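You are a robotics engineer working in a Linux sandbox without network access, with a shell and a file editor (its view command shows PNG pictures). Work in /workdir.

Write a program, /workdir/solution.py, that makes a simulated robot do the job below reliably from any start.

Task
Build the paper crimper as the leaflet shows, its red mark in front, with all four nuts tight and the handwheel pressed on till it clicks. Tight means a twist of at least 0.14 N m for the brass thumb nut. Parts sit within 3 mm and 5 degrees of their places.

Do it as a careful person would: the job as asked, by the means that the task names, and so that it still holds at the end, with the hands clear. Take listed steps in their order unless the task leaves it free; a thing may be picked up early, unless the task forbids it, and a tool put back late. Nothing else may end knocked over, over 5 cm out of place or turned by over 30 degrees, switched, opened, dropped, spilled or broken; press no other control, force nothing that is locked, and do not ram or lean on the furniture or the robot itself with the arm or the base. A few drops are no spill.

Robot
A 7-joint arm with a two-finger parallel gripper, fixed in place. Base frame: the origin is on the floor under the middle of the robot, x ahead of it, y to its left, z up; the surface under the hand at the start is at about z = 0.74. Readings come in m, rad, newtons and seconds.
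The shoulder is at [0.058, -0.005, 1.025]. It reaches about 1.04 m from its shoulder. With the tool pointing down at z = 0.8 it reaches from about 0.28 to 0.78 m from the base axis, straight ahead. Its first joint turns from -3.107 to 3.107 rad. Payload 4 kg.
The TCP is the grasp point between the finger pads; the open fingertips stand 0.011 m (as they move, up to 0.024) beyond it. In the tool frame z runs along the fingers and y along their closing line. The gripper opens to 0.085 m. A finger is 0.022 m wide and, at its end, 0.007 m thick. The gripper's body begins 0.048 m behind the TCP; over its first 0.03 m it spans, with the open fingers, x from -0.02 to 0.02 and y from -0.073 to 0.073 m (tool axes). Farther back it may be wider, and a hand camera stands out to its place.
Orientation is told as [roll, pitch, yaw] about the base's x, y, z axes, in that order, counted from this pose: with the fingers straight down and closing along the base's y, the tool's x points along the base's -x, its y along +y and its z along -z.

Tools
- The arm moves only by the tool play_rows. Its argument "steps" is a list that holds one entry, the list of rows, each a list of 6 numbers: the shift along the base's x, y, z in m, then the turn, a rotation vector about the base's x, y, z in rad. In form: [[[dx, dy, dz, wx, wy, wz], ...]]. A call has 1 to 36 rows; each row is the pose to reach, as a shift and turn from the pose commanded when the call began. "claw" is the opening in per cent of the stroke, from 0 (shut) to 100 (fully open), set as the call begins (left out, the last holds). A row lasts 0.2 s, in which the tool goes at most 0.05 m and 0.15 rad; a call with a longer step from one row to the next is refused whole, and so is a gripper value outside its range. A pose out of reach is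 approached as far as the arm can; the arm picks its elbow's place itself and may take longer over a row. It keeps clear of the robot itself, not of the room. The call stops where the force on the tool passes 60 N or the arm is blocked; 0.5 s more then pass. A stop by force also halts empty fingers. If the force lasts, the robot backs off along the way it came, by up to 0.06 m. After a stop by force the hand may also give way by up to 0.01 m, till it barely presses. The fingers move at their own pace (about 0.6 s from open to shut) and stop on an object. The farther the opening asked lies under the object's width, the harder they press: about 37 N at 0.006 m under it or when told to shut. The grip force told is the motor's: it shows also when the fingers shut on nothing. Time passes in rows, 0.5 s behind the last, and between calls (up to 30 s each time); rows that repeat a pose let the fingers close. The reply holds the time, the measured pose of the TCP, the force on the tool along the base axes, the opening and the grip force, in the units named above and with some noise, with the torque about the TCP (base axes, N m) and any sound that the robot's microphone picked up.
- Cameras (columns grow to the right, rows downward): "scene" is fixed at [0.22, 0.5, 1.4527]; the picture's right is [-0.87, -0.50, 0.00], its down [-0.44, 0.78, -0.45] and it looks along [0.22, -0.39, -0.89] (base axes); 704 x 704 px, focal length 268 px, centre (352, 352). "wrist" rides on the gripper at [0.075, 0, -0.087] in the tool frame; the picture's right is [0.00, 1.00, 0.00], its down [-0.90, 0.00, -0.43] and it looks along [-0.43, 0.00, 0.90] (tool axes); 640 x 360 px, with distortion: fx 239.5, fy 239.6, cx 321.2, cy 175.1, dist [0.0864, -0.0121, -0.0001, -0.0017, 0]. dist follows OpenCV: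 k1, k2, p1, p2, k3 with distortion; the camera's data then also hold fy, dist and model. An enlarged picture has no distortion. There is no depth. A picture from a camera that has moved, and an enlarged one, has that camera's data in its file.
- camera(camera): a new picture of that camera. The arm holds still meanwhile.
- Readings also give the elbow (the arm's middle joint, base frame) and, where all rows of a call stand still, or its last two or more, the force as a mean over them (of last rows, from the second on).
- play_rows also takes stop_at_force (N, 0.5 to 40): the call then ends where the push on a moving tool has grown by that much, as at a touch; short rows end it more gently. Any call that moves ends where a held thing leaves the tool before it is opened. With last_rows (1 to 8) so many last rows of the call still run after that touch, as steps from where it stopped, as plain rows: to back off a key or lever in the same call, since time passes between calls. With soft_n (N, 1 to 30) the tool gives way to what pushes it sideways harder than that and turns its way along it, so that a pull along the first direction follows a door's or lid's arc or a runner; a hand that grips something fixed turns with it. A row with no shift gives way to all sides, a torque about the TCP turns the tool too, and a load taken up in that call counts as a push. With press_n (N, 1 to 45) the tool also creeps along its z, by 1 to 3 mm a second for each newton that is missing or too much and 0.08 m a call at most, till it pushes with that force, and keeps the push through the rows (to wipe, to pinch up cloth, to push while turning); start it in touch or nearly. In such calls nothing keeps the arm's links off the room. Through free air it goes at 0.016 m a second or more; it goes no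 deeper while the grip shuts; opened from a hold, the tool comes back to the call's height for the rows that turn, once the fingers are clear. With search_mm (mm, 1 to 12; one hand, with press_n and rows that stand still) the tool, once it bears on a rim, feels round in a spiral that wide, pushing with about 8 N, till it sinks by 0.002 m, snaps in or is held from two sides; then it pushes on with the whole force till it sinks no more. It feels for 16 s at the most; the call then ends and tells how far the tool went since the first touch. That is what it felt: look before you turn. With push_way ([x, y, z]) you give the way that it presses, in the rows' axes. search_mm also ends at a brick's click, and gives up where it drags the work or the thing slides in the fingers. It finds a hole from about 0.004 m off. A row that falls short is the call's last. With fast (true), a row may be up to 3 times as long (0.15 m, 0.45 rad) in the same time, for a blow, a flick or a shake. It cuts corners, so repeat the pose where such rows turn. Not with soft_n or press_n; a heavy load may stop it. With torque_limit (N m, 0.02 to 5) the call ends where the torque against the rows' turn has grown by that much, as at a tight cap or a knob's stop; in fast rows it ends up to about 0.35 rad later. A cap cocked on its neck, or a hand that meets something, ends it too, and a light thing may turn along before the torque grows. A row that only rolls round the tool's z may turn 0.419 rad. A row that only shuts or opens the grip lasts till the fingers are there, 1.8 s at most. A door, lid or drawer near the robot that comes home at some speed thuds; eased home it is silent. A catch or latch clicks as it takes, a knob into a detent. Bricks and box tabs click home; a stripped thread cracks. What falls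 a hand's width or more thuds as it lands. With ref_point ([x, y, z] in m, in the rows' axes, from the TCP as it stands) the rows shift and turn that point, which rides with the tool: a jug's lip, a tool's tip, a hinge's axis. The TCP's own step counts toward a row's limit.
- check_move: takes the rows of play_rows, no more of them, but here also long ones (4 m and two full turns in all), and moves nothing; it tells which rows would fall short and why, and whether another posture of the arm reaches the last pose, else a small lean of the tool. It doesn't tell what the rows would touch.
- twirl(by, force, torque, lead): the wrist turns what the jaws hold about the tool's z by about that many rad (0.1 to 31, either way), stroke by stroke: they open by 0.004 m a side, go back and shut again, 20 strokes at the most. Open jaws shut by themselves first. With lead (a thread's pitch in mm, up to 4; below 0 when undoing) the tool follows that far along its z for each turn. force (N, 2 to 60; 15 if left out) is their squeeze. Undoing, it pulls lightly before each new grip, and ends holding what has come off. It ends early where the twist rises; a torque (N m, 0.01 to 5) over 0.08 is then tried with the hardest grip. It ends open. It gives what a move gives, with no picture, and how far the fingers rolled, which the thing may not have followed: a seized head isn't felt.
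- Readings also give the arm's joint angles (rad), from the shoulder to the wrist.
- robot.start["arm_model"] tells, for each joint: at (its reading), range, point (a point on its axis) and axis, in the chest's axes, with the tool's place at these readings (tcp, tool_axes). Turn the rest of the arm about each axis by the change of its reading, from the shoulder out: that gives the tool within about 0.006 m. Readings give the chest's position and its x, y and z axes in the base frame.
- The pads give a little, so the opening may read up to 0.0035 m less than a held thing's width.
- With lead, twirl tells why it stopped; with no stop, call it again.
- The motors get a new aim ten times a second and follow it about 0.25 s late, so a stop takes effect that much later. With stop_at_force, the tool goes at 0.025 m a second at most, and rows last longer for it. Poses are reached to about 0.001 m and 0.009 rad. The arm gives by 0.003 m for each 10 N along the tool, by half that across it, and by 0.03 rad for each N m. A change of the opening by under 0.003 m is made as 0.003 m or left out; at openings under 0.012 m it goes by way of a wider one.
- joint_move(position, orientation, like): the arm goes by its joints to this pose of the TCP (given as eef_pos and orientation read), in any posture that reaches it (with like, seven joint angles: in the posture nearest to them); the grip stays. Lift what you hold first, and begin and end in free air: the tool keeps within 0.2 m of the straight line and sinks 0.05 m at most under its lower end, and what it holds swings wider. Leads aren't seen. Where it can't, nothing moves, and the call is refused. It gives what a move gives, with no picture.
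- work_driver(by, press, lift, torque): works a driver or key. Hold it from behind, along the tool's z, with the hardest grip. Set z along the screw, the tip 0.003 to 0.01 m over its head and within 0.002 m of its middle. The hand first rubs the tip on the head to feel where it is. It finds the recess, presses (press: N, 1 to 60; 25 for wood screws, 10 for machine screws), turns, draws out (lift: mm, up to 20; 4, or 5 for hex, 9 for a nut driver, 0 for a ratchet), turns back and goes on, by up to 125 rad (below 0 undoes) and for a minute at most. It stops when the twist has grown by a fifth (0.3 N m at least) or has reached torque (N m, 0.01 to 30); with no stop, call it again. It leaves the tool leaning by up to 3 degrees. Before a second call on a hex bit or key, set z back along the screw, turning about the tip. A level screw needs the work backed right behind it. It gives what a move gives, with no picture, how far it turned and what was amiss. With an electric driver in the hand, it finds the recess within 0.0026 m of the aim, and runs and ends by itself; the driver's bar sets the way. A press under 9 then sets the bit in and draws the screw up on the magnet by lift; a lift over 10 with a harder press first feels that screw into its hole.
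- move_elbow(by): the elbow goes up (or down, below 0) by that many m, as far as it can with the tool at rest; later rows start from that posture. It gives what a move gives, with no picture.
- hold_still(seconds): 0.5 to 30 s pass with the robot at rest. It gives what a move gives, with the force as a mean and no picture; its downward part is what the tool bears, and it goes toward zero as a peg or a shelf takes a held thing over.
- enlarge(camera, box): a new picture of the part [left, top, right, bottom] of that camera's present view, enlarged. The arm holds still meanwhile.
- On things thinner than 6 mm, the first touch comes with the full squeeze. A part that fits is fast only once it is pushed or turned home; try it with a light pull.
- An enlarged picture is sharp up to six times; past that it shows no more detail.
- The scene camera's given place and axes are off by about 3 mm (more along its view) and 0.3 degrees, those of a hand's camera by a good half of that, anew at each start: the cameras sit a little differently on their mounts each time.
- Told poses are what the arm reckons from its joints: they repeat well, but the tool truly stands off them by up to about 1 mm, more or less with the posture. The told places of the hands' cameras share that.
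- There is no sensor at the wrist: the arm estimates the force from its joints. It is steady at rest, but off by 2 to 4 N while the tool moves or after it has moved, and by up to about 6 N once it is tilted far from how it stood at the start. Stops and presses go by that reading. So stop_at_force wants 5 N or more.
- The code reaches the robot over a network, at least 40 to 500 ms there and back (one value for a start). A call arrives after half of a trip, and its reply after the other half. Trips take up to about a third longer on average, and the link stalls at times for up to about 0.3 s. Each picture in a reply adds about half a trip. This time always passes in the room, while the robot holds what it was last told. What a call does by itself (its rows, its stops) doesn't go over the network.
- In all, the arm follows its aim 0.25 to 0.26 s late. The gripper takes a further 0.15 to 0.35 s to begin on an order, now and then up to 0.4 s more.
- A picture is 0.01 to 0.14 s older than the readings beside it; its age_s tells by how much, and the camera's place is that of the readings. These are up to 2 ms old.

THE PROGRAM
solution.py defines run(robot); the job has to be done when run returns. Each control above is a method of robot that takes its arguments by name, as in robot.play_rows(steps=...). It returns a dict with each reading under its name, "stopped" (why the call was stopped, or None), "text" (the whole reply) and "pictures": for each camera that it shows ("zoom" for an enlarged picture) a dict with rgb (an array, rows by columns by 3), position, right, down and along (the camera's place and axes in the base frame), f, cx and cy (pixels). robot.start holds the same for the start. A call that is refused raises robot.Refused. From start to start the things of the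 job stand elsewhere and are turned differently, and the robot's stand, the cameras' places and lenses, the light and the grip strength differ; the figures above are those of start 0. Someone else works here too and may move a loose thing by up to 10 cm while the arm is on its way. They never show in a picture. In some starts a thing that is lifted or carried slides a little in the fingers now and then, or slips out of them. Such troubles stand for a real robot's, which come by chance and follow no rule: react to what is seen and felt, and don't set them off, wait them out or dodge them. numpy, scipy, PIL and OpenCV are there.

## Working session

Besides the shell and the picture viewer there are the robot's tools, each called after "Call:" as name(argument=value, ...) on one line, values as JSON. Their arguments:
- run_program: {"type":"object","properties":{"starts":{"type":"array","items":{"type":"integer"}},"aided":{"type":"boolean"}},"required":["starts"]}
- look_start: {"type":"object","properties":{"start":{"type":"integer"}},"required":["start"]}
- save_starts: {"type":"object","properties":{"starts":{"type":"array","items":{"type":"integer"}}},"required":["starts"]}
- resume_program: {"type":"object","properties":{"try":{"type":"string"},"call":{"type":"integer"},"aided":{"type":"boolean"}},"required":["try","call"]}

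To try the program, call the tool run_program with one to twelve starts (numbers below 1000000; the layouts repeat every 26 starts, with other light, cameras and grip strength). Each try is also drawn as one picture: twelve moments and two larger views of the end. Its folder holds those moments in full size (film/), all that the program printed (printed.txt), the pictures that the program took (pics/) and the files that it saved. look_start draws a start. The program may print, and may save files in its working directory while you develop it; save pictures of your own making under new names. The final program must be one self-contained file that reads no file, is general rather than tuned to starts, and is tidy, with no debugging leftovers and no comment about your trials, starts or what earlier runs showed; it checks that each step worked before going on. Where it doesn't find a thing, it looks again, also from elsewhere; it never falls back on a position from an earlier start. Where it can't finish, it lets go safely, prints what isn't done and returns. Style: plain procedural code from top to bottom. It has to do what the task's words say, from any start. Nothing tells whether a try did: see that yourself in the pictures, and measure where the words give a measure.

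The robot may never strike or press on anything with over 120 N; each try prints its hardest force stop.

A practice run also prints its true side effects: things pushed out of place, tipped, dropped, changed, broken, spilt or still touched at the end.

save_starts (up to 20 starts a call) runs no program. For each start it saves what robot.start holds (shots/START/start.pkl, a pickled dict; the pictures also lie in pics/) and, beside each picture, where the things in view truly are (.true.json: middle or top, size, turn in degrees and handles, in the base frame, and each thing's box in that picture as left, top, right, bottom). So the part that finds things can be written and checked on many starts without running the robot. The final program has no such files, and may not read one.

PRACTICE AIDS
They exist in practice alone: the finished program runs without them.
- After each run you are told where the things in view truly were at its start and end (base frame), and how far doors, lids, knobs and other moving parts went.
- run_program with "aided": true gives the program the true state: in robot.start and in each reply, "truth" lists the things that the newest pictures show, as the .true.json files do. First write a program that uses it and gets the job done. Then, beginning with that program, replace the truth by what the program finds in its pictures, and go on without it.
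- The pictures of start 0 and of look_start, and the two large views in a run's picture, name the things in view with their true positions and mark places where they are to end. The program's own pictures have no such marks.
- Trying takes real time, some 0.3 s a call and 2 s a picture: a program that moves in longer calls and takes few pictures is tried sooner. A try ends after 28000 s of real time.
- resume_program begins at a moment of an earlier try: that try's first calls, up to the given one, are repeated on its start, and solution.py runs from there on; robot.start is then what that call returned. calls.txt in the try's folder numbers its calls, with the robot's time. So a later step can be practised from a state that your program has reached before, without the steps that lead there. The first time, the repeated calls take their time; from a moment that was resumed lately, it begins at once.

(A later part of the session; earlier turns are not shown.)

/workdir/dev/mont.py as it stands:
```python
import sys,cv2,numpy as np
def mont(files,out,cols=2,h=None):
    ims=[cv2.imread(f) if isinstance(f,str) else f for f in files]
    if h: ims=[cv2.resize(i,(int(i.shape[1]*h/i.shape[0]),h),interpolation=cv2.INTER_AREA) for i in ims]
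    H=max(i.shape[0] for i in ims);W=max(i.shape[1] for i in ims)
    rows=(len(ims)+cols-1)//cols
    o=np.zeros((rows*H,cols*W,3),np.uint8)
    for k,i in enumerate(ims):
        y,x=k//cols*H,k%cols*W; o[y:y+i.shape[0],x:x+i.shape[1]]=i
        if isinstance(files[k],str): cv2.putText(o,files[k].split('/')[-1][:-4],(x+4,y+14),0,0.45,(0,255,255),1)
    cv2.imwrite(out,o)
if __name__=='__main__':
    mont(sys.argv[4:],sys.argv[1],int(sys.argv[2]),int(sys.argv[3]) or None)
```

```bash
cd /workdir; cat src/b_kit.py src/c_vision.py
```

```text
# ---------------------------------------------------------------- the kit
# A part's frame lies in its middle, with z along its holes or its axis. The base's frame lies in
# the middle of the plate's top, with x to the right when the red mark is in front.

TABLE_HEIGHT = 740
MAT = np.array([700, 300, 8])
PLATE = np.array([190, 150, 14])
STUDS = [np.array([x, y, 0]) for x in (-75, 75) for y in (-24, 24)]
PINS = [np.array([x, y, 0]) for x in (-42, 42) for y in (-44, 44)]
STUD_TOP, PIN_TOP, SHAFT_END = 86, 11.5, 112

# Colours as log(red / green) and log(blue / green), each from its palest to its deepest.
TINTS = {"mat": ((-0.06, 0.01), (-0.16, 0.05)), "teal": ((-0.26, -0.04), (-0.65, -0.12)),
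         "cream": ((0.03, -0.08), (0.09, -0.18)), "wood": ((0.14, -0.27), (0.27, -0.5)),
         "brass": ((0.05, -0.45), (0.35, -1.4)), "red": ((0.45, 0.12), (1.3, 0.33)),
         "steel": ((-0.02, 0.01), (0.03, -0.05))}


def bar_shape(half, holes=(), hole_size=0.0, spacing=2.5):
    half = np.array(half, float)
    mouths = [ring((x, 0, side * half[2]), side * Z, hole_size) for x in holes for side in (-1, 1)]
    return dict(edges=np.vstack([box_edges(-half, half, spacing=spacing)] + mouths), solids=[box(-half, half)])


def block_shape():
    edges = bar_shape((35, 8, 16), (-24, 24), 3.5)["edges"]
    edges = [edges[(np.abs(edges[:, 0]) > 6.5) | (edges[:, 2] < 15)]]
    for s in (-1, 1):
        edges.append(line((5.5 * s, -8, 16), (5.5 * s, 8, 16), Z, -s * X))
        edges.append(line((-5.5, 8 * s, 5.5), (5.5, 8 * s, 5.5), Z, s * Y))
        edges += [line((5.5 * s, 8 * t, 16), (5.5 * s, 8 * t, 5.5), t * Y, -s * X) for t in (-1, 1)]
    solids = [box((-35, -8, -16), (35, 8, 5.5)), box((-35, -8, -16), (-5.5, 8, 16)), box((5.5, -8, -16), (35, 8, 16))]
    return dict(edges=np.vstack(edges), solids=solids)


def roller_shape(shaft_end):
    edges = [line(-62 * Z, 62 * Z, radius=16.2, spacing=4)]
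    for s, end in ((-1, 88), (1, shaft_end)):
        edges += [ring(66 * s * Z, s * Z, 15.5, 48, rim=True, radius=1.5), ring(end * s * Z, s * Z, 5, 24, rim=True, radius=1),
                  line(67 * s * Z, (end - 1) * s * Z, radius=5)]
    return dict(edges=np.vstack(edges), solids=[rod(15.5, -66, 66), rod(5, -88, shaft_end)], core=15.5)


def nut_shape():
    edges = [line(-4.5 * Z, 4.5 * Z, radius=11, spacing=1.5)]
    for s in (-1, 1):
        edges += [ring(5.5 * s * Z, s * Z, 11, 48, rim=True, radius=1), ring(5.5 * s * Z, s * Z, 3.2, 24)]
    return dict(edges=np.vstack(edges), solids=[rod(10.8, -5.3, 5.3)])


def wheel_shape():
    edges = [ring(-7 * Z, -Z, 24.3, 60, rim=True), ring(-7 * Z, -Z, 5.25, 30), ring(7 * Z, Z, 24.9, 60, rim=True),
             line(-7 * Z, 7 * Z, radius=24.9, spacing=1.5), ring(10 * Z, Z, 22, 40, rim=True)]
    return dict(edges=np.vstack(edges), solids=[rod(25, -7, 7), rod(22, 7, 10)])


def peg_shape():
    edges = [ring(7 * s * Z, s * Z, 7, 40, rim=True, radius=1.2) for s in (-1, 1)]
    edges += [line(-6 * Z, 6 * Z, radius=7, spacing=1.5), line(-18 * Z, -8 * Z, radius=3), ring(-19 * Z, -Z, 2.8, 16)]
    return dict(edges=np.vstack(edges), solids=[rod(6.9, -6.8, 6.8), rod(3, -19, -6.8)])


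def base_shape():
    low, high = -PLATE * (0.5, 0.5, 1), PLATE * (0.5, 0.5, 0)
    mark = box_edges((-30, -73.5, -1), (30, -66.5, 0), spacing=3)
    edges = [box_edges(low, high, 3.3, 5), mark[mark[:, 2] == 0]]
    solids = [box(low + (1, 1, 0), high - (1, 1, 0.6))]
    for feet, top in ((STUDS, STUD_TOP - 0.3), (PINS, PIN_TOP)):
        for foot in feet:
            edges += [line(foot + 2 * Z, foot + (top - 2) * Z, radius=3, spacing=3), ring(foot + top * Z, Z, 1.85, 10)]
            solids.append(rod(3, 0, top - 0.5, foot))
    return dict(edges=np.vstack(edges), solids=solids)


def leaflet_shape():
    """The board that leans back behind the mat; its frame lies in the middle of its foot."""
    foot, top = np.array([0, 0, 3.0]), np.array([0, 150, 263.0])
    face = unit(np.cross(X, top - foot))
    edges = [line(end - 210 * X, end + 210 * X, face, face, spacing=8) for end in (foot, top)]
    edges += [line(foot + x * X, top + x * X, face, face, spacing=8) for x in (-210, 210)]
    corners = [end + x * X for end in (foot, top, 150 * Y) for x in (-210, 210)]
    return dict(edges=np.vstack(edges), solids=[hull(corners)])


ON_SIDE, ON_END, OVERTURNED = turn(X, 90), turn(Y, 90), turn(X, 180)

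# rests: the ways in which a thing can lie, each with the turn after which it then looks the same.
# pitch: the step in which pictures are searched for it. perch: how high a holder may keep it.
SHAPES = {
    "mat": dict(bar_shape(MAT / 2, spacing=12), tint="mat"),
    "base": dict(base_shape(), tint="teal"),
    "leaflet": leaflet_shape(),
    "gold roller": dict(roller_shape(SHAFT_END), tint="brass", round=True, pitch=3, perch=1.2, rests=[(ON_END, 360)]),
    "silver roller": dict(roller_shape(88), tint="steel", round=True, pitch=3, perch=1.2, rests=[(ON_END, 180)]),
    "feed table": dict(bar_shape((58, 20, 20.5), (-42, 42), 3.35), tint="wood", pitch=2.5,
                       rests=[(SAME, 180), (ON_SIDE, 180)]),
    "handwheel": dict(wheel_shape(), tint="red", round=True, pitch=2,
                      rests=[(ON_END, 360), (SAME, 1), (OVERTURNED, 1)]),
    "bearing block": dict(block_shape(), tint="cream", pitch=1.6,
                          rests=[(SAME, 180), (ON_SIDE, 360), (OVERTURNED, 180)]),
    "bearing cap": dict(bar_shape((35, 8, 4), (-24, 24), 3.5), tint="teal", pitch=1.6,
                        rests=[(SAME, 180), (ON_SIDE, 180)]),
    "thumb nut": dict(nut_shape(), tint="brass", round=True, pitch=1, rests=[(SAME, 1), (ON_END, 180)]),
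    "guide peg": dict(peg_shape(), tint="red", round=True, pitch=1.2, rests=[(SAME, 1), (ON_END, 360), (OVERTURNED, 1)]),
    "peg stand": dict(bar_shape((10, 10, 8), (0,), 3.4), tint="wood", pitch=1.2, rests=[(SAME, 90)]),
}
for lopsided in ("gold roller", "handwheel", "guide peg"):
    SHAPES[lopsided]["ends differ"] = True
KIT = {"gold roller": 1, "silver roller": 1, "feed table": 2, "handwheel": 1, "bearing block": 4, "bearing cap": 2,
       "thumb nut": 4, "guide peg": 2, "peg stand": 2}


def solids_of(kind, pose):
    return placed(SHAPES[kind]["solids"], pose)


def resting(kind, pose, height):
    """The pose raised or lowered till the thing's lowest point is at that height."""
    return shift((height - corners_of(solids_of(kind, pose))[:, 2].min()) * Z) @ pose


# ---------------------------------------------------------------- pictures

def camera_pose(picture):
    pose = shift(1000 * np.asarray(picture["position"]))
    axes = np.transpose([picture["right"], picture["down"], picture["along"]])
    pose[:3, :3] = Rotation.from_matrix(axes).as_matrix()
    return pose


def make_view(picture, correction=SAME, screens=()):
    """A picture without distortion; screens are solids that may hide things in it."""
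    image = cv2.GaussianBlur(np.asarray(picture["rgb"], np.float32), (0, 0), 0.8)
    return dict(image=image, told=camera_pose(picture), camera=camera_pose(picture) @ correction, f=picture["f"],
                centre=np.array([picture["cx"], picture["cy"]]) - 0.5, screens=list(screens), cast=np.zeros(2))


def project(view, points):
    local = apply(inverse(view["camera"]), points)
    depth = np.maximum(local[..., 2:], 1.0)
    return view["f"] * local[..., :2] / depth + view["centre"], depth[..., 0]


def inside(view, pixels, margin=3):
    height, width = view["image"].shape[:2]
    return ((pixels >= margin) & (pixels < (width - margin, height - margin))).all(axis=-1)


def sample(image, pixels):
    return cv2.remap(image, pixels.astype(np.float32), None, cv2.INTER_LINEAR, borderMode=cv2.BORDER_REPLICATE)


def tint_of(colours):
    return np.log((colours[..., ::2] + 6) / (colours[..., 1:2] + 6))


def likeness(colours, cast, name):
    """From 0 to 1: how near the colours are to the named tint."""
    tint, (pale, deep) = tint_of(colours) - cast, np.array(TINTS[name])
    nearest = pale + np.clip((tint - pale) @ (deep - pale) / np.sum((deep - pale) ** 2), 0, 1)[..., None] * (deep - pale)
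    leeway = 0.035 + 0.14 * np.linalg.norm(nearest, axis=-1)
    return np.clip(2 - np.linalg.norm(tint - nearest, axis=-1) / leeway, 0, 1)


def colour_cast(colours, name):
    """The camera's colour cast, from colours that mostly have the named tint."""
    return np.median(tint_of(colours).reshape(-1, 2), axis=0) - np.mean(TINTS[name], axis=0)


def colour_match(view, kind, pose, screens=()):
    """The share of the thing's body that has its colour, less where its surroundings have it too."""
    body = SHAPES[kind]["solids"][0][0]
    rim = cv2.convexHull(project(view, apply(pose, body))[0].astype(np.float32))[:, 0]
    rim = np.vstack([np.linspace(a, b, 5)[1:] for a, b in zip(rim, np.roll(rim, 1, axis=0))])
    middle, depth = project(view, pose[:3, 3])
    shares = []
    for pixels in (np.vstack([middle + part * (rim - middle) for part in (0.45, 0.65, 0.85)]),
                   rim + unit(rim - middle) * 5 * view["f"] / depth):
        points = apply(view["camera"], depth * np.c_[(pixels - view["centre"]) / view["f"], np.ones(len(pixels))])
        pixels = pixels[inside(view, pixels) & ~hidden(points, view["camera"][:3, 3], view["screens"] + list(screens), 0)]
        if len(pixels) == 0:
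            return shares[0] if shares else 0.0
        shares.append(likeness(sample(view["image"], pixels[None]), view["cast"], SHAPES[kind]["tint"]).mean())
    return shares[0] * (1 if SHAPES[kind]["tint"] == "cream" else min(1, 1.3 - 1.2 * shares[1]))


def edges_in_sight(view, shape, pose, screens):
    """The edge samples that the view shows: points, pixels, directions there, and pixels per mm."""
    eye = view["camera"][:3, 3]
    points, tangents = outline(shape, apply(inverse(pose), eye))
    points, tangents = apply(pose, points), tangents @ pose[:3, :3].T
    pixels, depth = project(view, points)
    keep = inside(view, pixels) & ~hidden(points, eye, view["screens"] + list(screens), 0.7)
    along = unit(project(view, points + 0.1 * tangents)[0] - pixels)
    return points[keep], pixels[keep], along[keep], view["f"] / depth[keep]


def match_edges(view, shape, pose, reach, screens=()):
    """Pairs the edge samples in sight with the picture's edges within about `reach`.

    Gives the samples, the directions in which they are off, by how much, and their weights.
    """
    points, pixels, along, scale = edges_in_sight(view, shape, pose, screens)
    if len(points) < 4:
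        return np.zeros((0, 3)), np.zeros((0, 3)), np.zeros(0), np.zeros(0)
    across = along[:, ::-1] * (-1, 1)
    spread = max(1.5, reach * np.median(scale))
    flutes = np.linalg.norm(apply(inverse(pose), points)[:, :2], axis=1) - shape.get("core", np.inf)
    leeway = (scale * np.maximum(flutes, 0))[:, None]
    offsets = np.arange(-np.ceil(2 * spread + leeway.max()) - 2, np.ceil(2 * spread + leeway.max()) + 3)
    profile = np.mean([sample(view["image"], (pixels + slide * along)[:, None] + offsets[:, None] * across[:, None])
                       for slide in (-2, 0, 2)], axis=0)
    slope = np.linalg.norm(profile[:, 2:] - profile[:, :-2], axis=2)
    left, middle, right = slope[:, :-2], slope[:, 1:-1], slope[:, 2:]
    contrast = (middle / (np.linalg.norm(profile[:, 2:-2], axis=2) + 40)) ** 2
    strength = np.where((middle > left) & (middle >= right), contrast / (contrast + 0.05 ** 2), 0)
    where = offsets[2:-2] + np.clip(0.5 * (left - right) / np.minimum(left - 2 * middle + right, -1e-6), -1, 1)
    where -= np.clip(where, -leeway, leeway)
    best = np.arange(len(points)), np.argmax(strength * np.exp(-0.5 * (where / spread) ** 2), axis=1)
    gap, strength = where[best], strength[best]
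    ways = np.c_[across, -(across * (pixels - view["centre"])).sum(1) / view["f"]] @ view["camera"][:3, :3].T
    return points, ways, gap / scale, strength / (1 + (gap / (0.6 * spread)) ** 2) ** 2


def edge_noise(view, pose, reach):
    return 0.8 * max(reach, 1.5 * project(view, pose[:3, 3])[1] / view["f"])


REACHES = (4, 3, 2, 1.5, 1, 0.7, 0.5, 0.35, 0.35)


def fit(views, shape, guess, slack, axes=SAME, screens=(), start=None, reaches=REACHES):
    """The pose near the guess at which the shape's edges match best, and how well (0 to 1).

    slack tells how far off the guess may be, along and about the three axes.
    """
    basis = np.kron(np.eye(2), axes[:3, :3])
    prior = basis @ np.diag(np.r_[slack[:3], np.radians(slack[3:])] ** -2.0) @ basis.T
    pose = guess if start is None else start
    for reach in reaches:
        matrix, pull, weights = prior.copy(), prior @ step_between(pose, guess), []
        for view in views:
            points, ways, gaps, weight = match_edges(view, shape, pose, reach, screens)
            rows = np.c_[ways, np.cross(points - pose[:3, 3], ways)]
            trust = weight / edge_noise(view, pose, reach) ** 2
            matrix += rows.T @ (rows * trust[:, None])
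            pull += rows.T @ (trust * gaps)
            weights.append(weight)
        pose = nudged(pose, np.linalg.solve(matrix, pull))
    weights = np.concatenate(weights)
    return pose, float(weights.sum() / max(len(weights), 30))


def edge_evidence(view, kind, pose, screens=(), benefit=0.0):
    """From 0 to 1: how well the thing's edges show in the view, whichever way they run.

    The benefit stands in for a way in which no edge in sight runs.
    """
    _, ways, _, weight = match_edges(view, SHAPES[kind], pose, 0.5, screens)
    ways = unit(ways @ view["camera"][:3, :2])
    shares = (ways @ spokes(Z, 16)[:8, :2].T) ** 4
    weakest = ((weight @ shares + benefit) / (shares.sum(axis=0) + 1)).min()
    return np.sqrt(weakest * weight.sum() / max(len(weight), 30))


def evidence(view, kind, pose, screens=()):
    """From 0 to 1: how surely the view shows the thing there, by its edges and its colour."""
    return edge_evidence(view, kind, pose, screens) * min(1, colour_match(view, kind, pose, screens) / 0.7)


def shaft_contrast(view, pose, screens):
    """How clearly the far end of the gold roller's longer shaft stands out; middling if it is out of sight."""
    eye, axis = view["camera"][:3, 3], apply(pose, np.arange(92, SHAFT_END - 3, 2)[:, None] * Z)
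    pixels = project(view, axis + np.array([-8, -2, 2, 8])[:, None, None] * unit(np.cross(pose[:3, 2], axis - eye)))[0]
    seen = inside(view, pixels).all(axis=0) & ~hidden(axis, eye, view["screens"] + list(screens), 2)
    colours = np.log(sample(view["image"], pixels) + 10)
    contrast = np.linalg.norm(colours[[0, 3]] - colours[1:3].mean(axis=0), axis=2).min(axis=0)
    return np.median(contrast[seen]) if seen.sum() > 3 else 0.11


def notch_match(view, pose, screens):
    """How well the edges round a bearing block's middle match, where its notch tells top from bottom."""
    points, _, _, weight = match_edges(view, SHAPES["bearing block"], pose, 0.7, screens)
    return np.sum(weight[np.abs(apply(inverse(pose), points)[:, 0]) < 6] - 0.4)


def right_way_round(view, kind, pose, screens):
    """The pose, overturned if a gold roller's longer shaft or a block's notch shows on the other side."""
    tells = {"gold roller": shaft_contrast, "bearing block": notch_match}
    return max((pose, pose @ OVERTURNED), key=lambda option: tells[kind](view, option, screens)) if kind in tells else pose


def doubled(directions):
    """Directions as doubled-angle vectors, weighted so that rare ones count as much as common ones."""
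    angle = 2 * np.arctan2(directions[:, 1], directions[:, 0])
    vectors = np.c_[np.cos(angle), np.sin(angle)]
    weights = 1 / (np.exp(3 * (vectors @ vectors.T - 1)).mean(axis=1) + 0.1)
    return vectors * weights[:, None] / weights.sum()


def likely_poses(view, shape, guess, slack, span, axes=SAME, screens=(), turns=40, most=4):
    """The guess turned within the slack and shifted across the view, in the ways that match best."""
    depth, pitch = project(view, guess[:3, 3])[1], max(1, span / 20)
    scale = min(1, 1.4 * depth / view["f"] / pitch)
    field = np.dstack(edge_field(cv2.resize(view["image"], None, fx=scale, fy=scale, interpolation=cv2.INTER_AREA)))
    steps = np.arange(-span, span + 0.1, pitch)
    offsets = np.array(list(itertools.product(steps, steps)))
    spins = np.random.default_rng(0).uniform(-2, 2, (turns, 3)) * np.radians(slack[3:]) @ axes[:3, :3].T
    found = []
    for spin in np.vstack([np.zeros(3), spins]):
        pose = nudged(guess, np.r_[0, 0, 0, spin])
        _, pixels, along, _ = edges_in_sight(view, shape, pose, screens)
        if len(pixels) > 10:
            shifted = scale * (pixels[:, None] + 0.5 + offsets * view["f"] / depth) - 0.5
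            score = np.einsum("ijk,ik->j", sample(field, shifted), doubled(along))
            found.append((score.max(), shift(view["camera"][:3, :2] @ offsets[score.argmax()]) @ pose))
    return [pose for _, pose in sorted(found, key=lambda pair: -pair[0])[:most]]


def top_view(view, plane, extent, pitch):
    """The picture laid on a level plane, within the extent: the image, and its first pixel's pose."""
    height, width = view["image"].shape[:2]
    camera = inverse(plane) @ view["camera"]
    rays = np.c_[([(0, 0), (width, 0), (0, height), (width, height)] - view["centre"]) / view["f"], np.ones(4)]
    rays = rays @ camera[:3, :3].T
    reached = camera[:2, 3] + rays[:, :2] * camera[2, 3] / np.maximum(-rays[:, 2:], 0.01)
    low, high = np.clip([reached.min(axis=0), reached.max(axis=0)], -np.asarray(extent), extent)
    x, y = np.meshgrid(np.arange(low[0], high[0] + pitch, pitch), np.arange(low[1], high[1] + pitch, pitch))
    pixels = project(view, apply(plane, np.dstack([x, y, 0 * x])))[0]
    return sample(view["image"], pixels), inside(view, pixels), plane @ shift(*low, 0)


def edge_field(image, blur=1.0, faint=0.035):
    """Edge directions as doubled-angle vectors, of length near 1 on any clear edge."""
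    smooth = cv2.GaussianBlur(image, (0, 0), blur)
    dx, dy = (cv2.Sobel(smooth, -1, *order) / 4 for order in ((1, 0), (0, 1)))
    xx, xy, yy = (dx * dx).sum(2), (dx * dy).sum(2), (dy * dy).sum(2)
    floor = (faint * (np.linalg.norm(smooth, axis=2) + 40)) ** 2
    return (yy - xx) / (xx + yy + floor), -2 * xy / (xx + yy + floor)


def sightings(view, kind, rest, period, ground, extent, pitch=1.0, most=6):
    """Scores and poses at which the top outline and the colour of a thing on the ground show best."""
    shape, lying = SHAPES[kind], resting(kind, rest, 0)
    points, tangents = outline(shape, apply(inverse(lying), 1e5 * Z))
    points, tangents = apply(lying, points), tangents @ lying[:3, :3].T
    level = np.percentile(points[:, 2], 60 if kind != "base" else 10)
    points, tangents = (values[np.abs(points[:, 2] - level) < (16 if "round" in shape else 4)] for values in (points, tangents))
    image, valid, origin = top_view(view, ground @ shift(level * Z), extent, pitch)
    colour = likeness(image, view["cast"], shape["tint"]) * valid
    if colour.sum() * pitch ** 2 < 60:
        return []
    layers = [(layer * valid).astype(np.float32) for layer in (*edge_field(image), colour)]
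    size = int(np.linalg.norm(points[:, :2], axis=1).max() / pitch) + 2
    angles = np.linspace(0, period, int(np.ceil(period / min(15, 140 / size))), endpoint=False)
    best, best_angle = np.zeros(valid.shape, np.float32), np.zeros(valid.shape)
    for angle in angles:
        x, y = np.round(apply(turn(Z, angle), points)[:, :2] / pitch + size).astype(int).T
        double = doubled(apply(turn(Z, angle), tangents))
        kernels = np.zeros((3, 2 * size + 1, 2 * size + 1), np.float32)
        np.add.at(kernels[0], (y, x), double[:, 0])
        np.add.at(kernels[1], (y, x), double[:, 1])
        body = apply(turn(Z, angle) @ lying, shape["solids"][0][0])[:, :2] / pitch + size
        cv2.fillConvexPoly(kernels[2], cv2.convexHull(np.round(body).astype(np.int32)), 1)
        kernels[2] /= kernels[2].sum()
        cosine, sine, coloured = (cv2.filter2D(layer, -1, kernel, borderType=cv2.BORDER_CONSTANT)
                                  for layer, kernel in zip(layers, kernels))
        score = (cosine + sine + 0.1) * coloured
        best_angle[score > best] = angle
        best = np.maximum(best, score)
    peaks = np.argwhere((best == maximum_filter(best, max(9, size // 2))) & (best > 0.2))
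    found = [(best[row, column], origin @ shift(pitch * column, pitch * row, -level) @ turn(Z, best_angle[row, column]) @ lying)
             for row, column in peaks]
    return sorted(found, key=lambda pair: -pair[0])[:most]
```

```bash
cd /workdir; cat src/d_arm.py; grep -n "=====\|TROUBLE\|CHECKPOINT" runs/025_start150/log.txt; cat dev/t_surv.py
```

```text
# ---------------------------------------------------------------- the arm
# The dict "cell" holds the robot, its latest readings and all that is known about the things.

UPPER_ARM, FOREARM, WRIST_TO_TCP, STROKE = 420.8, 314.4, 309.5, 85
NEAREST, FARTHEST = 275, 728
DOWN = turn(Y, 180)

# A finger is given from the middle of its pad's front edge, the rest of the hand from the TCP.
FINGER = [box((-11, 0, -37.5), (11, 6.6, 0)), prism(7.5, [(6, -3), (13, -6), (32, -46), (6, -46)]),
          box((-19.5, 1, -80), (19.5, 32, -43))]
PALM = [box((-20, -64, -95), (20, 64, -47.5)), rod(46, -310, -78), box((40, -22, -115), (100, 22, -72)),
        box((30, -48, -180), (85, 48, -148)), box((-68, -20, -150), (-30, 20, -98))]
FINGER_SKIN = np.vstack([skin(solid, spacing) for solid, spacing in zip(FINGER, (3, 3, 6))])
PALM_SKIN = np.vstack([skin(solid, spacing) for solid, spacing in zip(PALM, (6, 14, 6, 10, 8))])


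class Trouble(Exception):
    """A step has not gone as planned."""


def fingertip(width):
    """How far the fingertips stand beyond the TCP at an opening."""
    return np.sqrt(57.5 ** 2 - (width / 2 - 5.5) ** 2) - 33


def finger_poses(width):
    return [turn(Z, angle) @ shift(0, width / 2, fingertip(width)) for angle in (0, 180)]


@functools.lru_cache
def hand_points(width):
    """Points on the fingers, on the links that join them to the palm, and on the rest of the hand."""
    joints = (width / 2 + 7.5, fingertip(width) - 45), (13, -78)
    link = skin(prism(19.5, [(y + dy, z + dz) for y, z in joints for dy, dz in 7 * spokes(Z, 8)[:, :2]]), 5)
    return np.vstack([apply(pose, FINGER_SKIN) for pose in finger_poses(width)] + [link, link * (1, -1, 1), PALM_SKIN])


def take_in(cell, reply):
    tool = shift(1000 * np.asarray(reply["eef_pos"]))
    tool[:3, :3] = Rotation.from_euler("xyz", reply["orientation"]).as_matrix()
    cell.update(tool=tool @ DOWN, width=1000 * reply["gripper_width"], force=np.asarray(reply["ft_force"]),
                last_joint=np.degrees(reply["joint angles"][6]), flipped=reply["joint angles"][5] < 0)
    cell["heard"] += [row for row in reply.get("text", "").splitlines() if row.startswith("heard")]
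    return reply


def command(cell, name, **arguments):
    """Has the robot move; tells why it stopped short, if it did."""
    try:
        return take_in(cell, getattr(cell["robot"], name)(**arguments))["stopped"]
    except cell["robot"].Refused as refusal:
        raise Trouble(f"a move was refused: {refusal}")


def wrist_from_shoulder(cell, tool):
    return apply(tool, -WRIST_TO_TCP * Z) - cell["shoulder"]


def stance(cell, tool, winding=0):
    """Splits the tool's orientation into a heading and a lean (a rotation vector, rad).

    Also gives how far the wrist is wound from the middle of its range, where the camera is on the
    side away from the robot; of all such angles the one nearest to the winding given.
    """
    spin = Rotation.from_matrix((tool @ DOWN)[:3, :3] @ np.diag([-1, -1, 1]))
    azimuth = heading(wrist_from_shoulder(cell, tool))
    winding += wrap(2 * heading(spin.as_quat()[[3, 2]]) - azimuth - winding)
    return azimuth + winding, (Rotation.from_euler("z", -azimuth - winding, degrees=True) * spin).as_rotvec(), winding


def tool_at(position, facing, lean=(0, 0, 0)):
    """The tool pointing down but for the lean, with its camera on the side that it faces."""
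    return shift(position) @ turn(Z, facing) @ turn(np.degrees(lean), 1) @ OVERTURNED


def strain(cell, tool):
    """How awkward a pose is for the arm: about 0 if it is easy, infinite if it is out of reach."""
    out = wrist_from_shoulder(cell, tool)
    span = np.linalg.norm(out)
    if not NEAREST <= span <= FARTHEST:
        return np.inf
    rise = np.arcsin(out[2] / span) - np.arccos((span ** 2 + FOREARM ** 2 - UPPER_ARM ** 2) / (2 * span * FOREARM))
    forearm = (np.cos(rise) * unit(out * (1, 1, 0)) + np.sin(rise) * Z) @ tool[:3, :3]
    bend, winding = angle_between(forearm, Z), max(abs(heading(forearm)), abs(stance(cell, tool)[2]))
    if not 15 < bend < 114 or winding > 165:
        return np.inf
    return (winding / 110) ** 4 + (max(0, span - 700, 305 - span) / 18) ** 2 + (max(0, 35 - bend) / 12) ** 2


def within_reach(cell, tool, pivot=None):
    """The tool leaned about the pivot (its fingertips, if none is given) as far as the arm's reach demands."""
    axis = unit(np.cross(wrist_from_shoulder(cell, tool), Z))
    pivot = apply(tool, 20 * Z) if pivot is None else pivot
    leaned, angle = tool, 0
    for _ in range(60):
        span = np.linalg.norm(wrist_from_shoulder(cell, leaned))
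        excess = span - np.clip(span, NEAREST, FARTHEST)
        if excess == 0 or abs(angle) > 25:
            break
        angle += np.copysign(max(0.1, abs(excess) / 7), excess)
        leaned = shift(pivot) @ turn(axis, angle) @ shift(-pivot) @ tool
    return leaned


def reach_cost(cell, tool, most_lean):
    reached = within_reach(cell, tool)
    lean = angle_between(reached[:3, 2], tool[:3, 2])
    return strain(cell, reached) + 1.5 * lean if lean <= most_lean else np.inf


def leg(cell, start, end, pace=45.0):
    """Poses, one for each row, from start to end, turning the way that the wrist has room for."""
    first = np.r_[start[:3, 3], np.hstack(stance(cell, start, cell["last_joint"])[:2])]
    last = np.r_[end[:3, 3], np.hstack(stance(cell, end)[:2])]
    if abs(wrap(last[3] - first[3])) < 12:
        last[3] = first[3] + wrap(last[3] - first[3])
    change = last - first
    swing = np.hypot(np.radians(change[3]), np.linalg.norm(change[4:]))
    count = int(max(np.linalg.norm(change[:3]) / pace, swing / 0.135)) + 1
    return [tool_at(at[:3], at[3], at[4:]) for at in np.linspace(first, last, count + 1)[1:]]


def play(cell, poses, opening=None, **options):
    """Takes the tool through the poses; tells why it stopped short, if it did."""
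    if opening is not None:
        options["claw"] = float(np.clip(100 * opening / STROKE, 0, 100))
    start = cell["tool"]
    for first in range(0, len(poses), 36):
        rows = [(step_between(start, pose) / (1000, 1000, 1000, 1, 1, 1)).tolist() for pose in poses[first:first + 36]]
        stopped = command(cell, "play_rows", steps=[rows], **options)
        if stopped:
            return stopped
        start = poses[first:first + 36][-1]
    return None


def is_at(cell, goal, leeway=4):
    off = step_between(cell["tool"], goal)
    return np.linalg.norm(off[:3]) < leeway and np.linalg.norm(off[3:]) < 0.05


def feel_to(cell, goal, pace, force, pivot=None):
    """Goes to the goal unless the hand meets that force; tells whether it went all the way."""
    poses = [within_reach(cell, pose, pivot) for pose in leg(cell, cell["tool"], goal, pace)]
    return not play(cell, poses, stop_at_force=force)


def set_opening(cell, opening):
    play(cell, [cell["tool"]], opening)


def holding(cell):
    return bool(cell["held"]) and -6 < cell["width"] - cell["held"]["width"] < 3


def held_pose(cell):
    return cell["tool"] @ cell["held"]["grip"]


def raised(cell, tool):
    """The tool lifted, if need be, till it and its load clear everything on the mat."""
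    points = np.vstack([apply(pose, FINGER[0][0]) for pose in finger_poses(0) + finger_poses(STROKE)] + [corners_of(PALM)])
    if cell["held"]:
        points = np.vstack([points, corners_of(solids_of(cell["held"]["kind"], cell["held"]["grip"]))])
    return shift(max(0, cell["base"][2, 3] + STUD_TOP + (18 if cell["held"] else 14) - apply(tool, points)[:, 2].min()) * Z) @ tool


def way_over(cell, goal):
    """Poses that lead up, across and to above the goal."""
    poses = [cell["tool"]]
    above = [within_reach(cell, raised(cell, pose)) for pose in (cell["tool"], goal)]
    across = [within_reach(cell, raised(cell, pose)) for pose in leg(cell, *above, 40)]
    for pose in [above[0], above[0]] + across + [above[1]]:
        gap = step_between(poses[-1], pose)
        count = int(max(np.linalg.norm(gap[:3]) / 48, np.linalg.norm(gap[3:]) / 0.148)) + 1
        poses += [nudged(poses[-1], gap * (i + 1) / count) for i in range(count)]
    return poses[1:]


def unwind(cell):
    """Brings the arm back into its plain posture, high above everything, if it finds a way."""
    azimuth = heading(cell["tool"][:, 3])
    high = tool_at(apply(turn(Z, azimuth), (480, 0, 1120)), azimuth)
    play(cell, leg(cell, cell["tool"], shift((high - cell["tool"])[:3, 3]) @ cell["tool"]))
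    for _ in range(3 if cell["tool"][2, 3] > high[2, 3] - 40 else 0):
        with contextlib.suppress(Trouble):
            command(cell, "joint_move", position=(high[:3, 3] / 1000).tolist(), like=[np.radians(azimuth), 0.4, 0, 1.3, 0, 1.4, 0],
                    orientation=Rotation.from_matrix((high @ inverse(DOWN))[:3, :3]).as_euler("xyz").tolist())
            return


def travel(cell, goal, opening=None):
    """Goes up, across and, feeling its way, down to the goal."""
    for tries in range(4):
        if tries == 2 or (cell["flipped"] and not cell["held"] and is_at(cell, raised(cell, cell["tool"]))):
            unwind(cell)
        poses = way_over(cell, goal)
        stopped = play(cell, poses, opening)
        if cell["held"] and not holding(cell):
            raise Trouble(f"the {cell['held']['kind']} slipped out of the fingers")
        if is_at(cell, poses[-1]):
            break
    else:
        raise Trouble(f"the hand did not get there ({stopped or 'out of reach'})")
    if poses[-1][2, 3] > goal[2, 3] + 1 and not feel_to(cell, goal, 5, 15) and not is_at(cell, goal):
        raise Trouble("something is in the hand's way")


def draw_back(cell):
    """Takes the open fingers off a part and the hand up."""
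    feel_to(cell, cell["tool"] @ shift(-28 * Z), 5, 15)
    play(cell, leg(cell, cell["tool"], within_reach(cell, raised(cell, shift(15 * Z) @ cell["tool"])), 20))
11:[    34] CHECKPOINT 0 call 9
12:[    34] ===== lower left block
78:[   274] CHECKPOINT 1 call 46
79:[   274] ===== lower right block
114:[   379] CHECKPOINT 2 call 71
115:[   379] ===== silver roller
161:[   514] CHECKPOINT 3 call 103
162:[   514] ===== front feed table
197:[   579] CHECKPOINT 4 call 128
198:[   579] ===== rear feed table
213:[   606] PRINT TROUBLE 4 the feed table slipped out of the fingers
214:[   606] CHECKPOINT 4t139 call 139
268:[   772] PRINT TROUBLE 4 no feed table was found that the hand can take
269:[   772] CHECKPOINT 4t173 call 173
322:[   943] PRINT TROUBLE 4 no feed table was found that the hand can take
323:[   943] CHECKPOINT 4t206 call 206
376:[  1112] PRINT TROUBLE 4 no feed table was found that the hand can take
377:[  1112] CHECKPOINT 4t239 call 239
430:[  1277] PRINT TROUBLE 4 no feed table was found that the hand can take
431:[  1277] CHECKPOINT 4t272 call 272
484:[  1443] PRINT TROUBLE 4 no feed table was found that the hand can take
485:[  1443] CHECKPOINT 4t305 call 305
538:[  1603] PRINT TROUBLE 4 no feed table was found that the hand can take
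539:[  1603] CHECKPOINT 4t338 call 338
exec(open('/workdir/dev/t_cal.py').read().split("if __name__")[0])
def views_of(run,cell,ns):
    out=[]
    calls=[int(l.split()[0]) for l in open(f'/workdir/runs/{run}/calls.txt') if l.strip().endswith('enlarge')]
    files=sorted(glob.glob(f'/workdir/runs/{run}/pics/*_zoom.png'),key=lambda f:int(f.split('/')[-1].split('_')[0]))
    calls=calls[-len(files):]
    for n in ns:
        p=pic(files[calls.index(n)]); tool=camera_pose(p)@inverse(cell['mount'])
        out.append(dict(make_view(p,cell['correction'],[s for q in finger_poses(85) for s in placed(FINGER,tool@q)]),tool=tool,cast=cell['cast']))
    return out
if __name__=='__main__':
    run,cp=sys.argv[1:3]; ns=list(map(int,sys.argv[3:]))
    cell=pickle.load(open(f'/workdir/runs/{run}/cp_{cp}.pkl','rb'))['cell']; cell.setdefault('phantoms',[])
    cell['built']=STEPS[:len(cell['built'])]
    views=views_of(run,cell,ns)
    wanted={kind: unbuilt(cell, kind) for kind in KIT if unbuilt(cell, kind)}
    things=things_in(cell,views,wanted)
    for t in things: print(t['kind'],ps(t['pose']),round(t['score'],2))
    fs=[]
    for i,v in enumerate(views):
        im=canvas(v)
        for t in things+[dict(kind='leaflet',pose=cell['leaflet'])]: draw(v,SHAPES[t['kind']],t['pose'],im)
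        cv2.imwrite(f'/tmp/s{i}.png',im); fs.append(f'/tmp/s{i}.png')
    import subprocess; subprocess.run(['python3','/workdir/dev/mont.py','/tmp/a.png','2','358']+fs)
```

```bash
cd /workdir; awk '/===== rear feed table/{f=1} f{print} /CHECKPOINT 4t139/{exit}' runs/025_start150/log.txt | cut -c1-260; ls runs/025_start150/pics | head -100 | tr '\n' ' '
```

```text
[   579] ===== rear feed table
[   581] #129 play_rows {'steps': '12 rows to [-262.5  201.     2.     9.8    3.6  -51.2]', 'claw': 100.0} -> t=327.1 p=[ 66.3 627.4 886.9] o=[  0.   10.  -95.8] F=[-0.4, 0.6, -3.0] M=[0.11, 0.04, 0.04] w=85.1 g=0.1 q=[1.222, 0.883, -0.728, 1.239, 0.672, 1.072
[   583] #130 enlarge {'camera': 'wrist', 'box': [234, 88, 410, 187]} [('zoom', (358, 640, 3), 876.2)]
[   583] v025 look [('feed table', '[ 70.04 662.17 767.73] rpy [-0.   0.5 -8.6]')] 0.66 moved [-0.19 -0.    0.15]
[   585] plan {'width': 40, 'cost': np.float64(7.4757319449796835), 'gap': 14, 'release': 4, 'direct': True}
[   588] #131 play_rows {'steps': '15 rows to [ 4.  34.6 -1.3 -8.3 -6.3 87.1]', 'claw': 63.529411764705884} -> t=334.1 p=[ 70.6 661.8 885.7] o=[-0.2  0.9 -8.7] F=[0.2, 0.5, -1.4] M=[-0.04, -0.08, -0.06] w=54.5 g=0.0 q=[1.288, 1.147, -0.972, 0.737, 0.84, 1.527,
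[   591] #132 play_rows {'steps': '11 rows to [  0.    0.3 -54.6   0.2  -0.4   0.1]', 'stop_at_force': 15} -> t=337.3 p=[ 70.7 662.6 831. ] o=[ 0.1  0.2 -8.7] F=[-2.1, 0.9, -0.8] M=[-0.09, -0.33, -0.05] w=54.5 g=0.0 q=[1.271, 1.204, -0.969, 0.82, 0.888, 1.424,
[   592] #133 enlarge {'camera': 'wrist', 'box': [139, 74, 499, 276]} [('zoom', (358, 640, 3), 431.4)]
[   593] v026 look [('feed table', '[ 70.25 662.14 767.66] rpy [ 0.  -0.  -8.5]')] 0.68 moved [ 0.21 -0.03 -0.07]
[   594] #134 play_rows {'steps': '4 rows to [ -0.6  -0.3 -16.1  -0.1  -0.2   0.3]', 'stop_at_force': 10} -> t=340.3 p=[ 69.9 661.9 815. ] o=[ 0.   0.2 -8.2] F=[-0.9, 1.1, -1.9] M=[-0.25, -0.05, -0.02] w=54.5 g=0.0 q=[1.267, 1.22, -0.96, 0.841, 0.894, 1.395, 1
[   595] #135 play_rows {'steps': '2 rows to [ 0.3  0.2 -7.2 -0.  -0.3 -0.3]', 'stop_at_force': 10} -> t=341.7 p=[ 70.1 662.3 807.9] o=[ 0.  -0.3 -8.8] F=[0.0, 1.5, -1.5] M=[-0.21, -0.05, 0.15] w=54.5 g=0.1 q=[1.272, 1.229, -0.949, 0.84, 0.897, 1.388, 1.051]  
[   597] #136 play_rows {'steps': '3 rows to [ 0.1 -0.2 -4.1  0.1  0.2  0.3]', 'stop_at_force': 10} -> t=343.3 p=[ 70.  662.2 803.5] o=[ 0.1  0.2 -8.2] F=[-2.2, -0.4, -1.1] M=[0.07, -0.2, -0.01] w=54.5 g=0.0 q=[1.265, 1.234, -0.953, 0.85, 0.897, 1.374, 1.059] 
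[   600] #137 play_rows {'steps': '1 rows to [0. 0. 0. 0. 0. 0.]', 'claw': 37.64705882352941} -> t=345.4 p=[ 69.9 662.3 803.5] o=[ 0.1  0.2 -8.2] F=[-1.8, 0.0, -0.6] M=[0.03, -0.16, 0.0] w=40.0 g=26.1 q=[1.265, 1.234, -0.953, 0.85, 0.897, 1.374, 1.059]  ['mean
[   602] #138 play_rows {'steps': '4 rows to [ 0.  0. 15.  0. -0. -0.]', 'stop_at_force': 20} -> t=347.2 p=[ 70.3 662.2 819.4] o=[ 0.1  0.3 -8.2] F=[-1.4, 1.6, -3.9] M=[-0.19, -0.15, -0.03] w=40.0 g=26.6 q=[1.267, 1.215, -0.955, 0.838, 0.885, 1.398, 1.068]  
[   606] #139 play_rows {'steps': '15 rows to [ 310.  -246.5  102.3   -0.1   -0.   -36.5]'} -> t=351.1 p=[381.1 414.4 921.3] o=[  0.1  -0.1 -45. ] F=[-1.5, -0.5, -1.4] M=[0.14, -0.12, -0.04] w=29.7 g=0.0 q=[0.4, 0.838, -1.016, 1.391, 0.717, 1.302, 0.908] stopp
[   606] PRINT TROUBLE 4 the feed table slipped out of the fingers
[   606] CHECKPOINT 4t139 call 139
000_scene.json 000_scene.png 000_wrist.json 000_wrist.png 001_scene.json 001_scene.png 004_zoom.json 004_zoom.png 006_zoom.json 006_zoom.png 009_zoom.json 009_zoom.png 012_zoom.json 012_zoom.png 015_zoom.json 015_zoom.png 017_zoom.json 017_zoom.png 020_zoom.json 020_zoom.png 022_zoom.json 022_zoom.png 025_zoom.json 025_zoom.png 027_zoom.json 027_zoom.png 030_zoom.json 030_zoom.png 034_zoom.json 034_zoom.png 043_zoom.json 043_zoom.png 046_zoom.json 046_zoom.png 060_zoom.json 060_zoom.png 063_zoom.json 063_zoom.png 067_zoom.json 067_zoom.png 075_zoom.json 075_zoom.png 078_zoom.json 078_zoom.png 091_zoom.json 091_zoom.png 094_zoom.json 094_zoom.png 097_zoom.json 097_zoom.png 106_zoom.json 106_zoom.png 108_zoom.json 108_zoom.png 110_zoom.json 110_zoom.png 124_zoom.json 124_zoom.png 127_zoom.json 127_zoom.png 129_zoom.json 129_zoom.png 131_zoom.json 131_zoom.png 135_zoom.json 135_zoom.png 143_zoom.json 143_zoom.png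 145_zoom.json 145_zoom.png 147_zoom.json 147_zoom.png 157_zoom.json 157_zoom.png 159_zoom.json 159_zoom.png 163_zoom.json 163_zoom.png 173_zoom.json 173_zoom.png 175_zoom.json 175_zoom.png 176_zoom.json 176_zoom.png 179_zoom.json 179_zoom.png 181_zoom.json 181_zoom.png 183_zoom.json 183_zoom.png 185_zoom.json 185_zoom.png 188_zoom.json 188_zoom.png 190_zoom.json 190_zoom.png 192_zoom.json 192_zoom.png 194_zoom.json 194_zoom.png 
```

```bash
cd /workdir; cat dev/m.sh; bash dev/m.sh 025_start150 2 358 27 28 29 30 31 32; grep -n "slipped\|left the tool\|leaves" runs/02[0-5]*/log.txt | grep -i "TROUBLE" | cut -c1-160
```

```text
#!/bin/bash
# m.sh run cols height n1 n2 ...
r=$1; c=$2; h=$3; shift 3; f=""
for n in "$@"; do f="$f $(ls /workdir/runs/$r/v$(printf %03d $n)_*.jpg 2>/dev/null)"; done
rm -f /tmp/a.png; python3 /workdir/dev/mont.py /tmp/a.png $c $h $f
runs/020_start13/log.txt:374:[   872] PRINT TROUBLE 9 the bearing cap slipped out of the fingers
runs/020_start15/log.txt:161:[   387] PRINT TROUBLE 3 the feed table slipped out of the fingers
runs/020_start15/log.txt:470:[  1055] PRINT TROUBLE 10 the thumb nut slipped out of the fingers
runs/020_start19/log.txt:168:[   525] PRINT TROUBLE 3 the feed table slipped out of the fingers
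runs/020_start19/log.txt:415:[  1064] PRINT TROUBLE 8 the bearing cap slipped out of the fingers
runs/020_start24/log.txt:290:[   756] PRINT TROUBLE 5 the bearing block slipped out of the fingers
runs/020_start24/log.txt:427:[  1082] PRINT TROUBLE 6 the bearing block slipped out of the fingers
runs/020_start25/log.txt:197:[   487] PRINT TROUBLE 4 the feed table slipped out of the fingers
runs/020_start25/log.txt:850:[  1966] PRINT TROUBLE 8 the bearing cap slipped out of the fingers
runs/024_start107/log.txt:279:[   786] PRINT TROUBLE 6 the bearing block slipped out of the fingers
runs/024_start110/log.txt:538:[  1892] PRINT TROUBLE 11 the thumb nut slipped out of the fingers
runs/024_start113/log.txt:379:[   886] PRINT TROUBLE 9 the bearing cap slipped out of the fingers
runs/024_start122/log.txt:337:[   856] PRINT TROUBLE 5 the bearing block slipped out of the fingers
runs/024_start122/log.txt:825:[  3105] PRINT TROUBLE 9 the bearing cap slipped out of the fingers
runs/024_start129/log.txt:58:[   208] PRINT TROUBLE 0 the bearing block slipped out of the fingers
runs/024_start129/log.txt:260:[   630] PRINT TROUBLE 4 the feed table slipped out of the fingers
runs/025_start149/log.txt:393:[   885] PRINT TROUBLE 8 the bearing cap slipped out of the fingers
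runs/025_start150/log.txt:213:[   606] PRINT TROUBLE 4 the feed table slipped out of the fingers
runs/025_start154/log.txt:198:[   496] PRINT TROUBLE 4 the feed table slipped out of the fingers
runs/025_start154/log.txt:620:[  2145] PRINT TROUBLE 12 the thumb nut slipped out of the fingers
```

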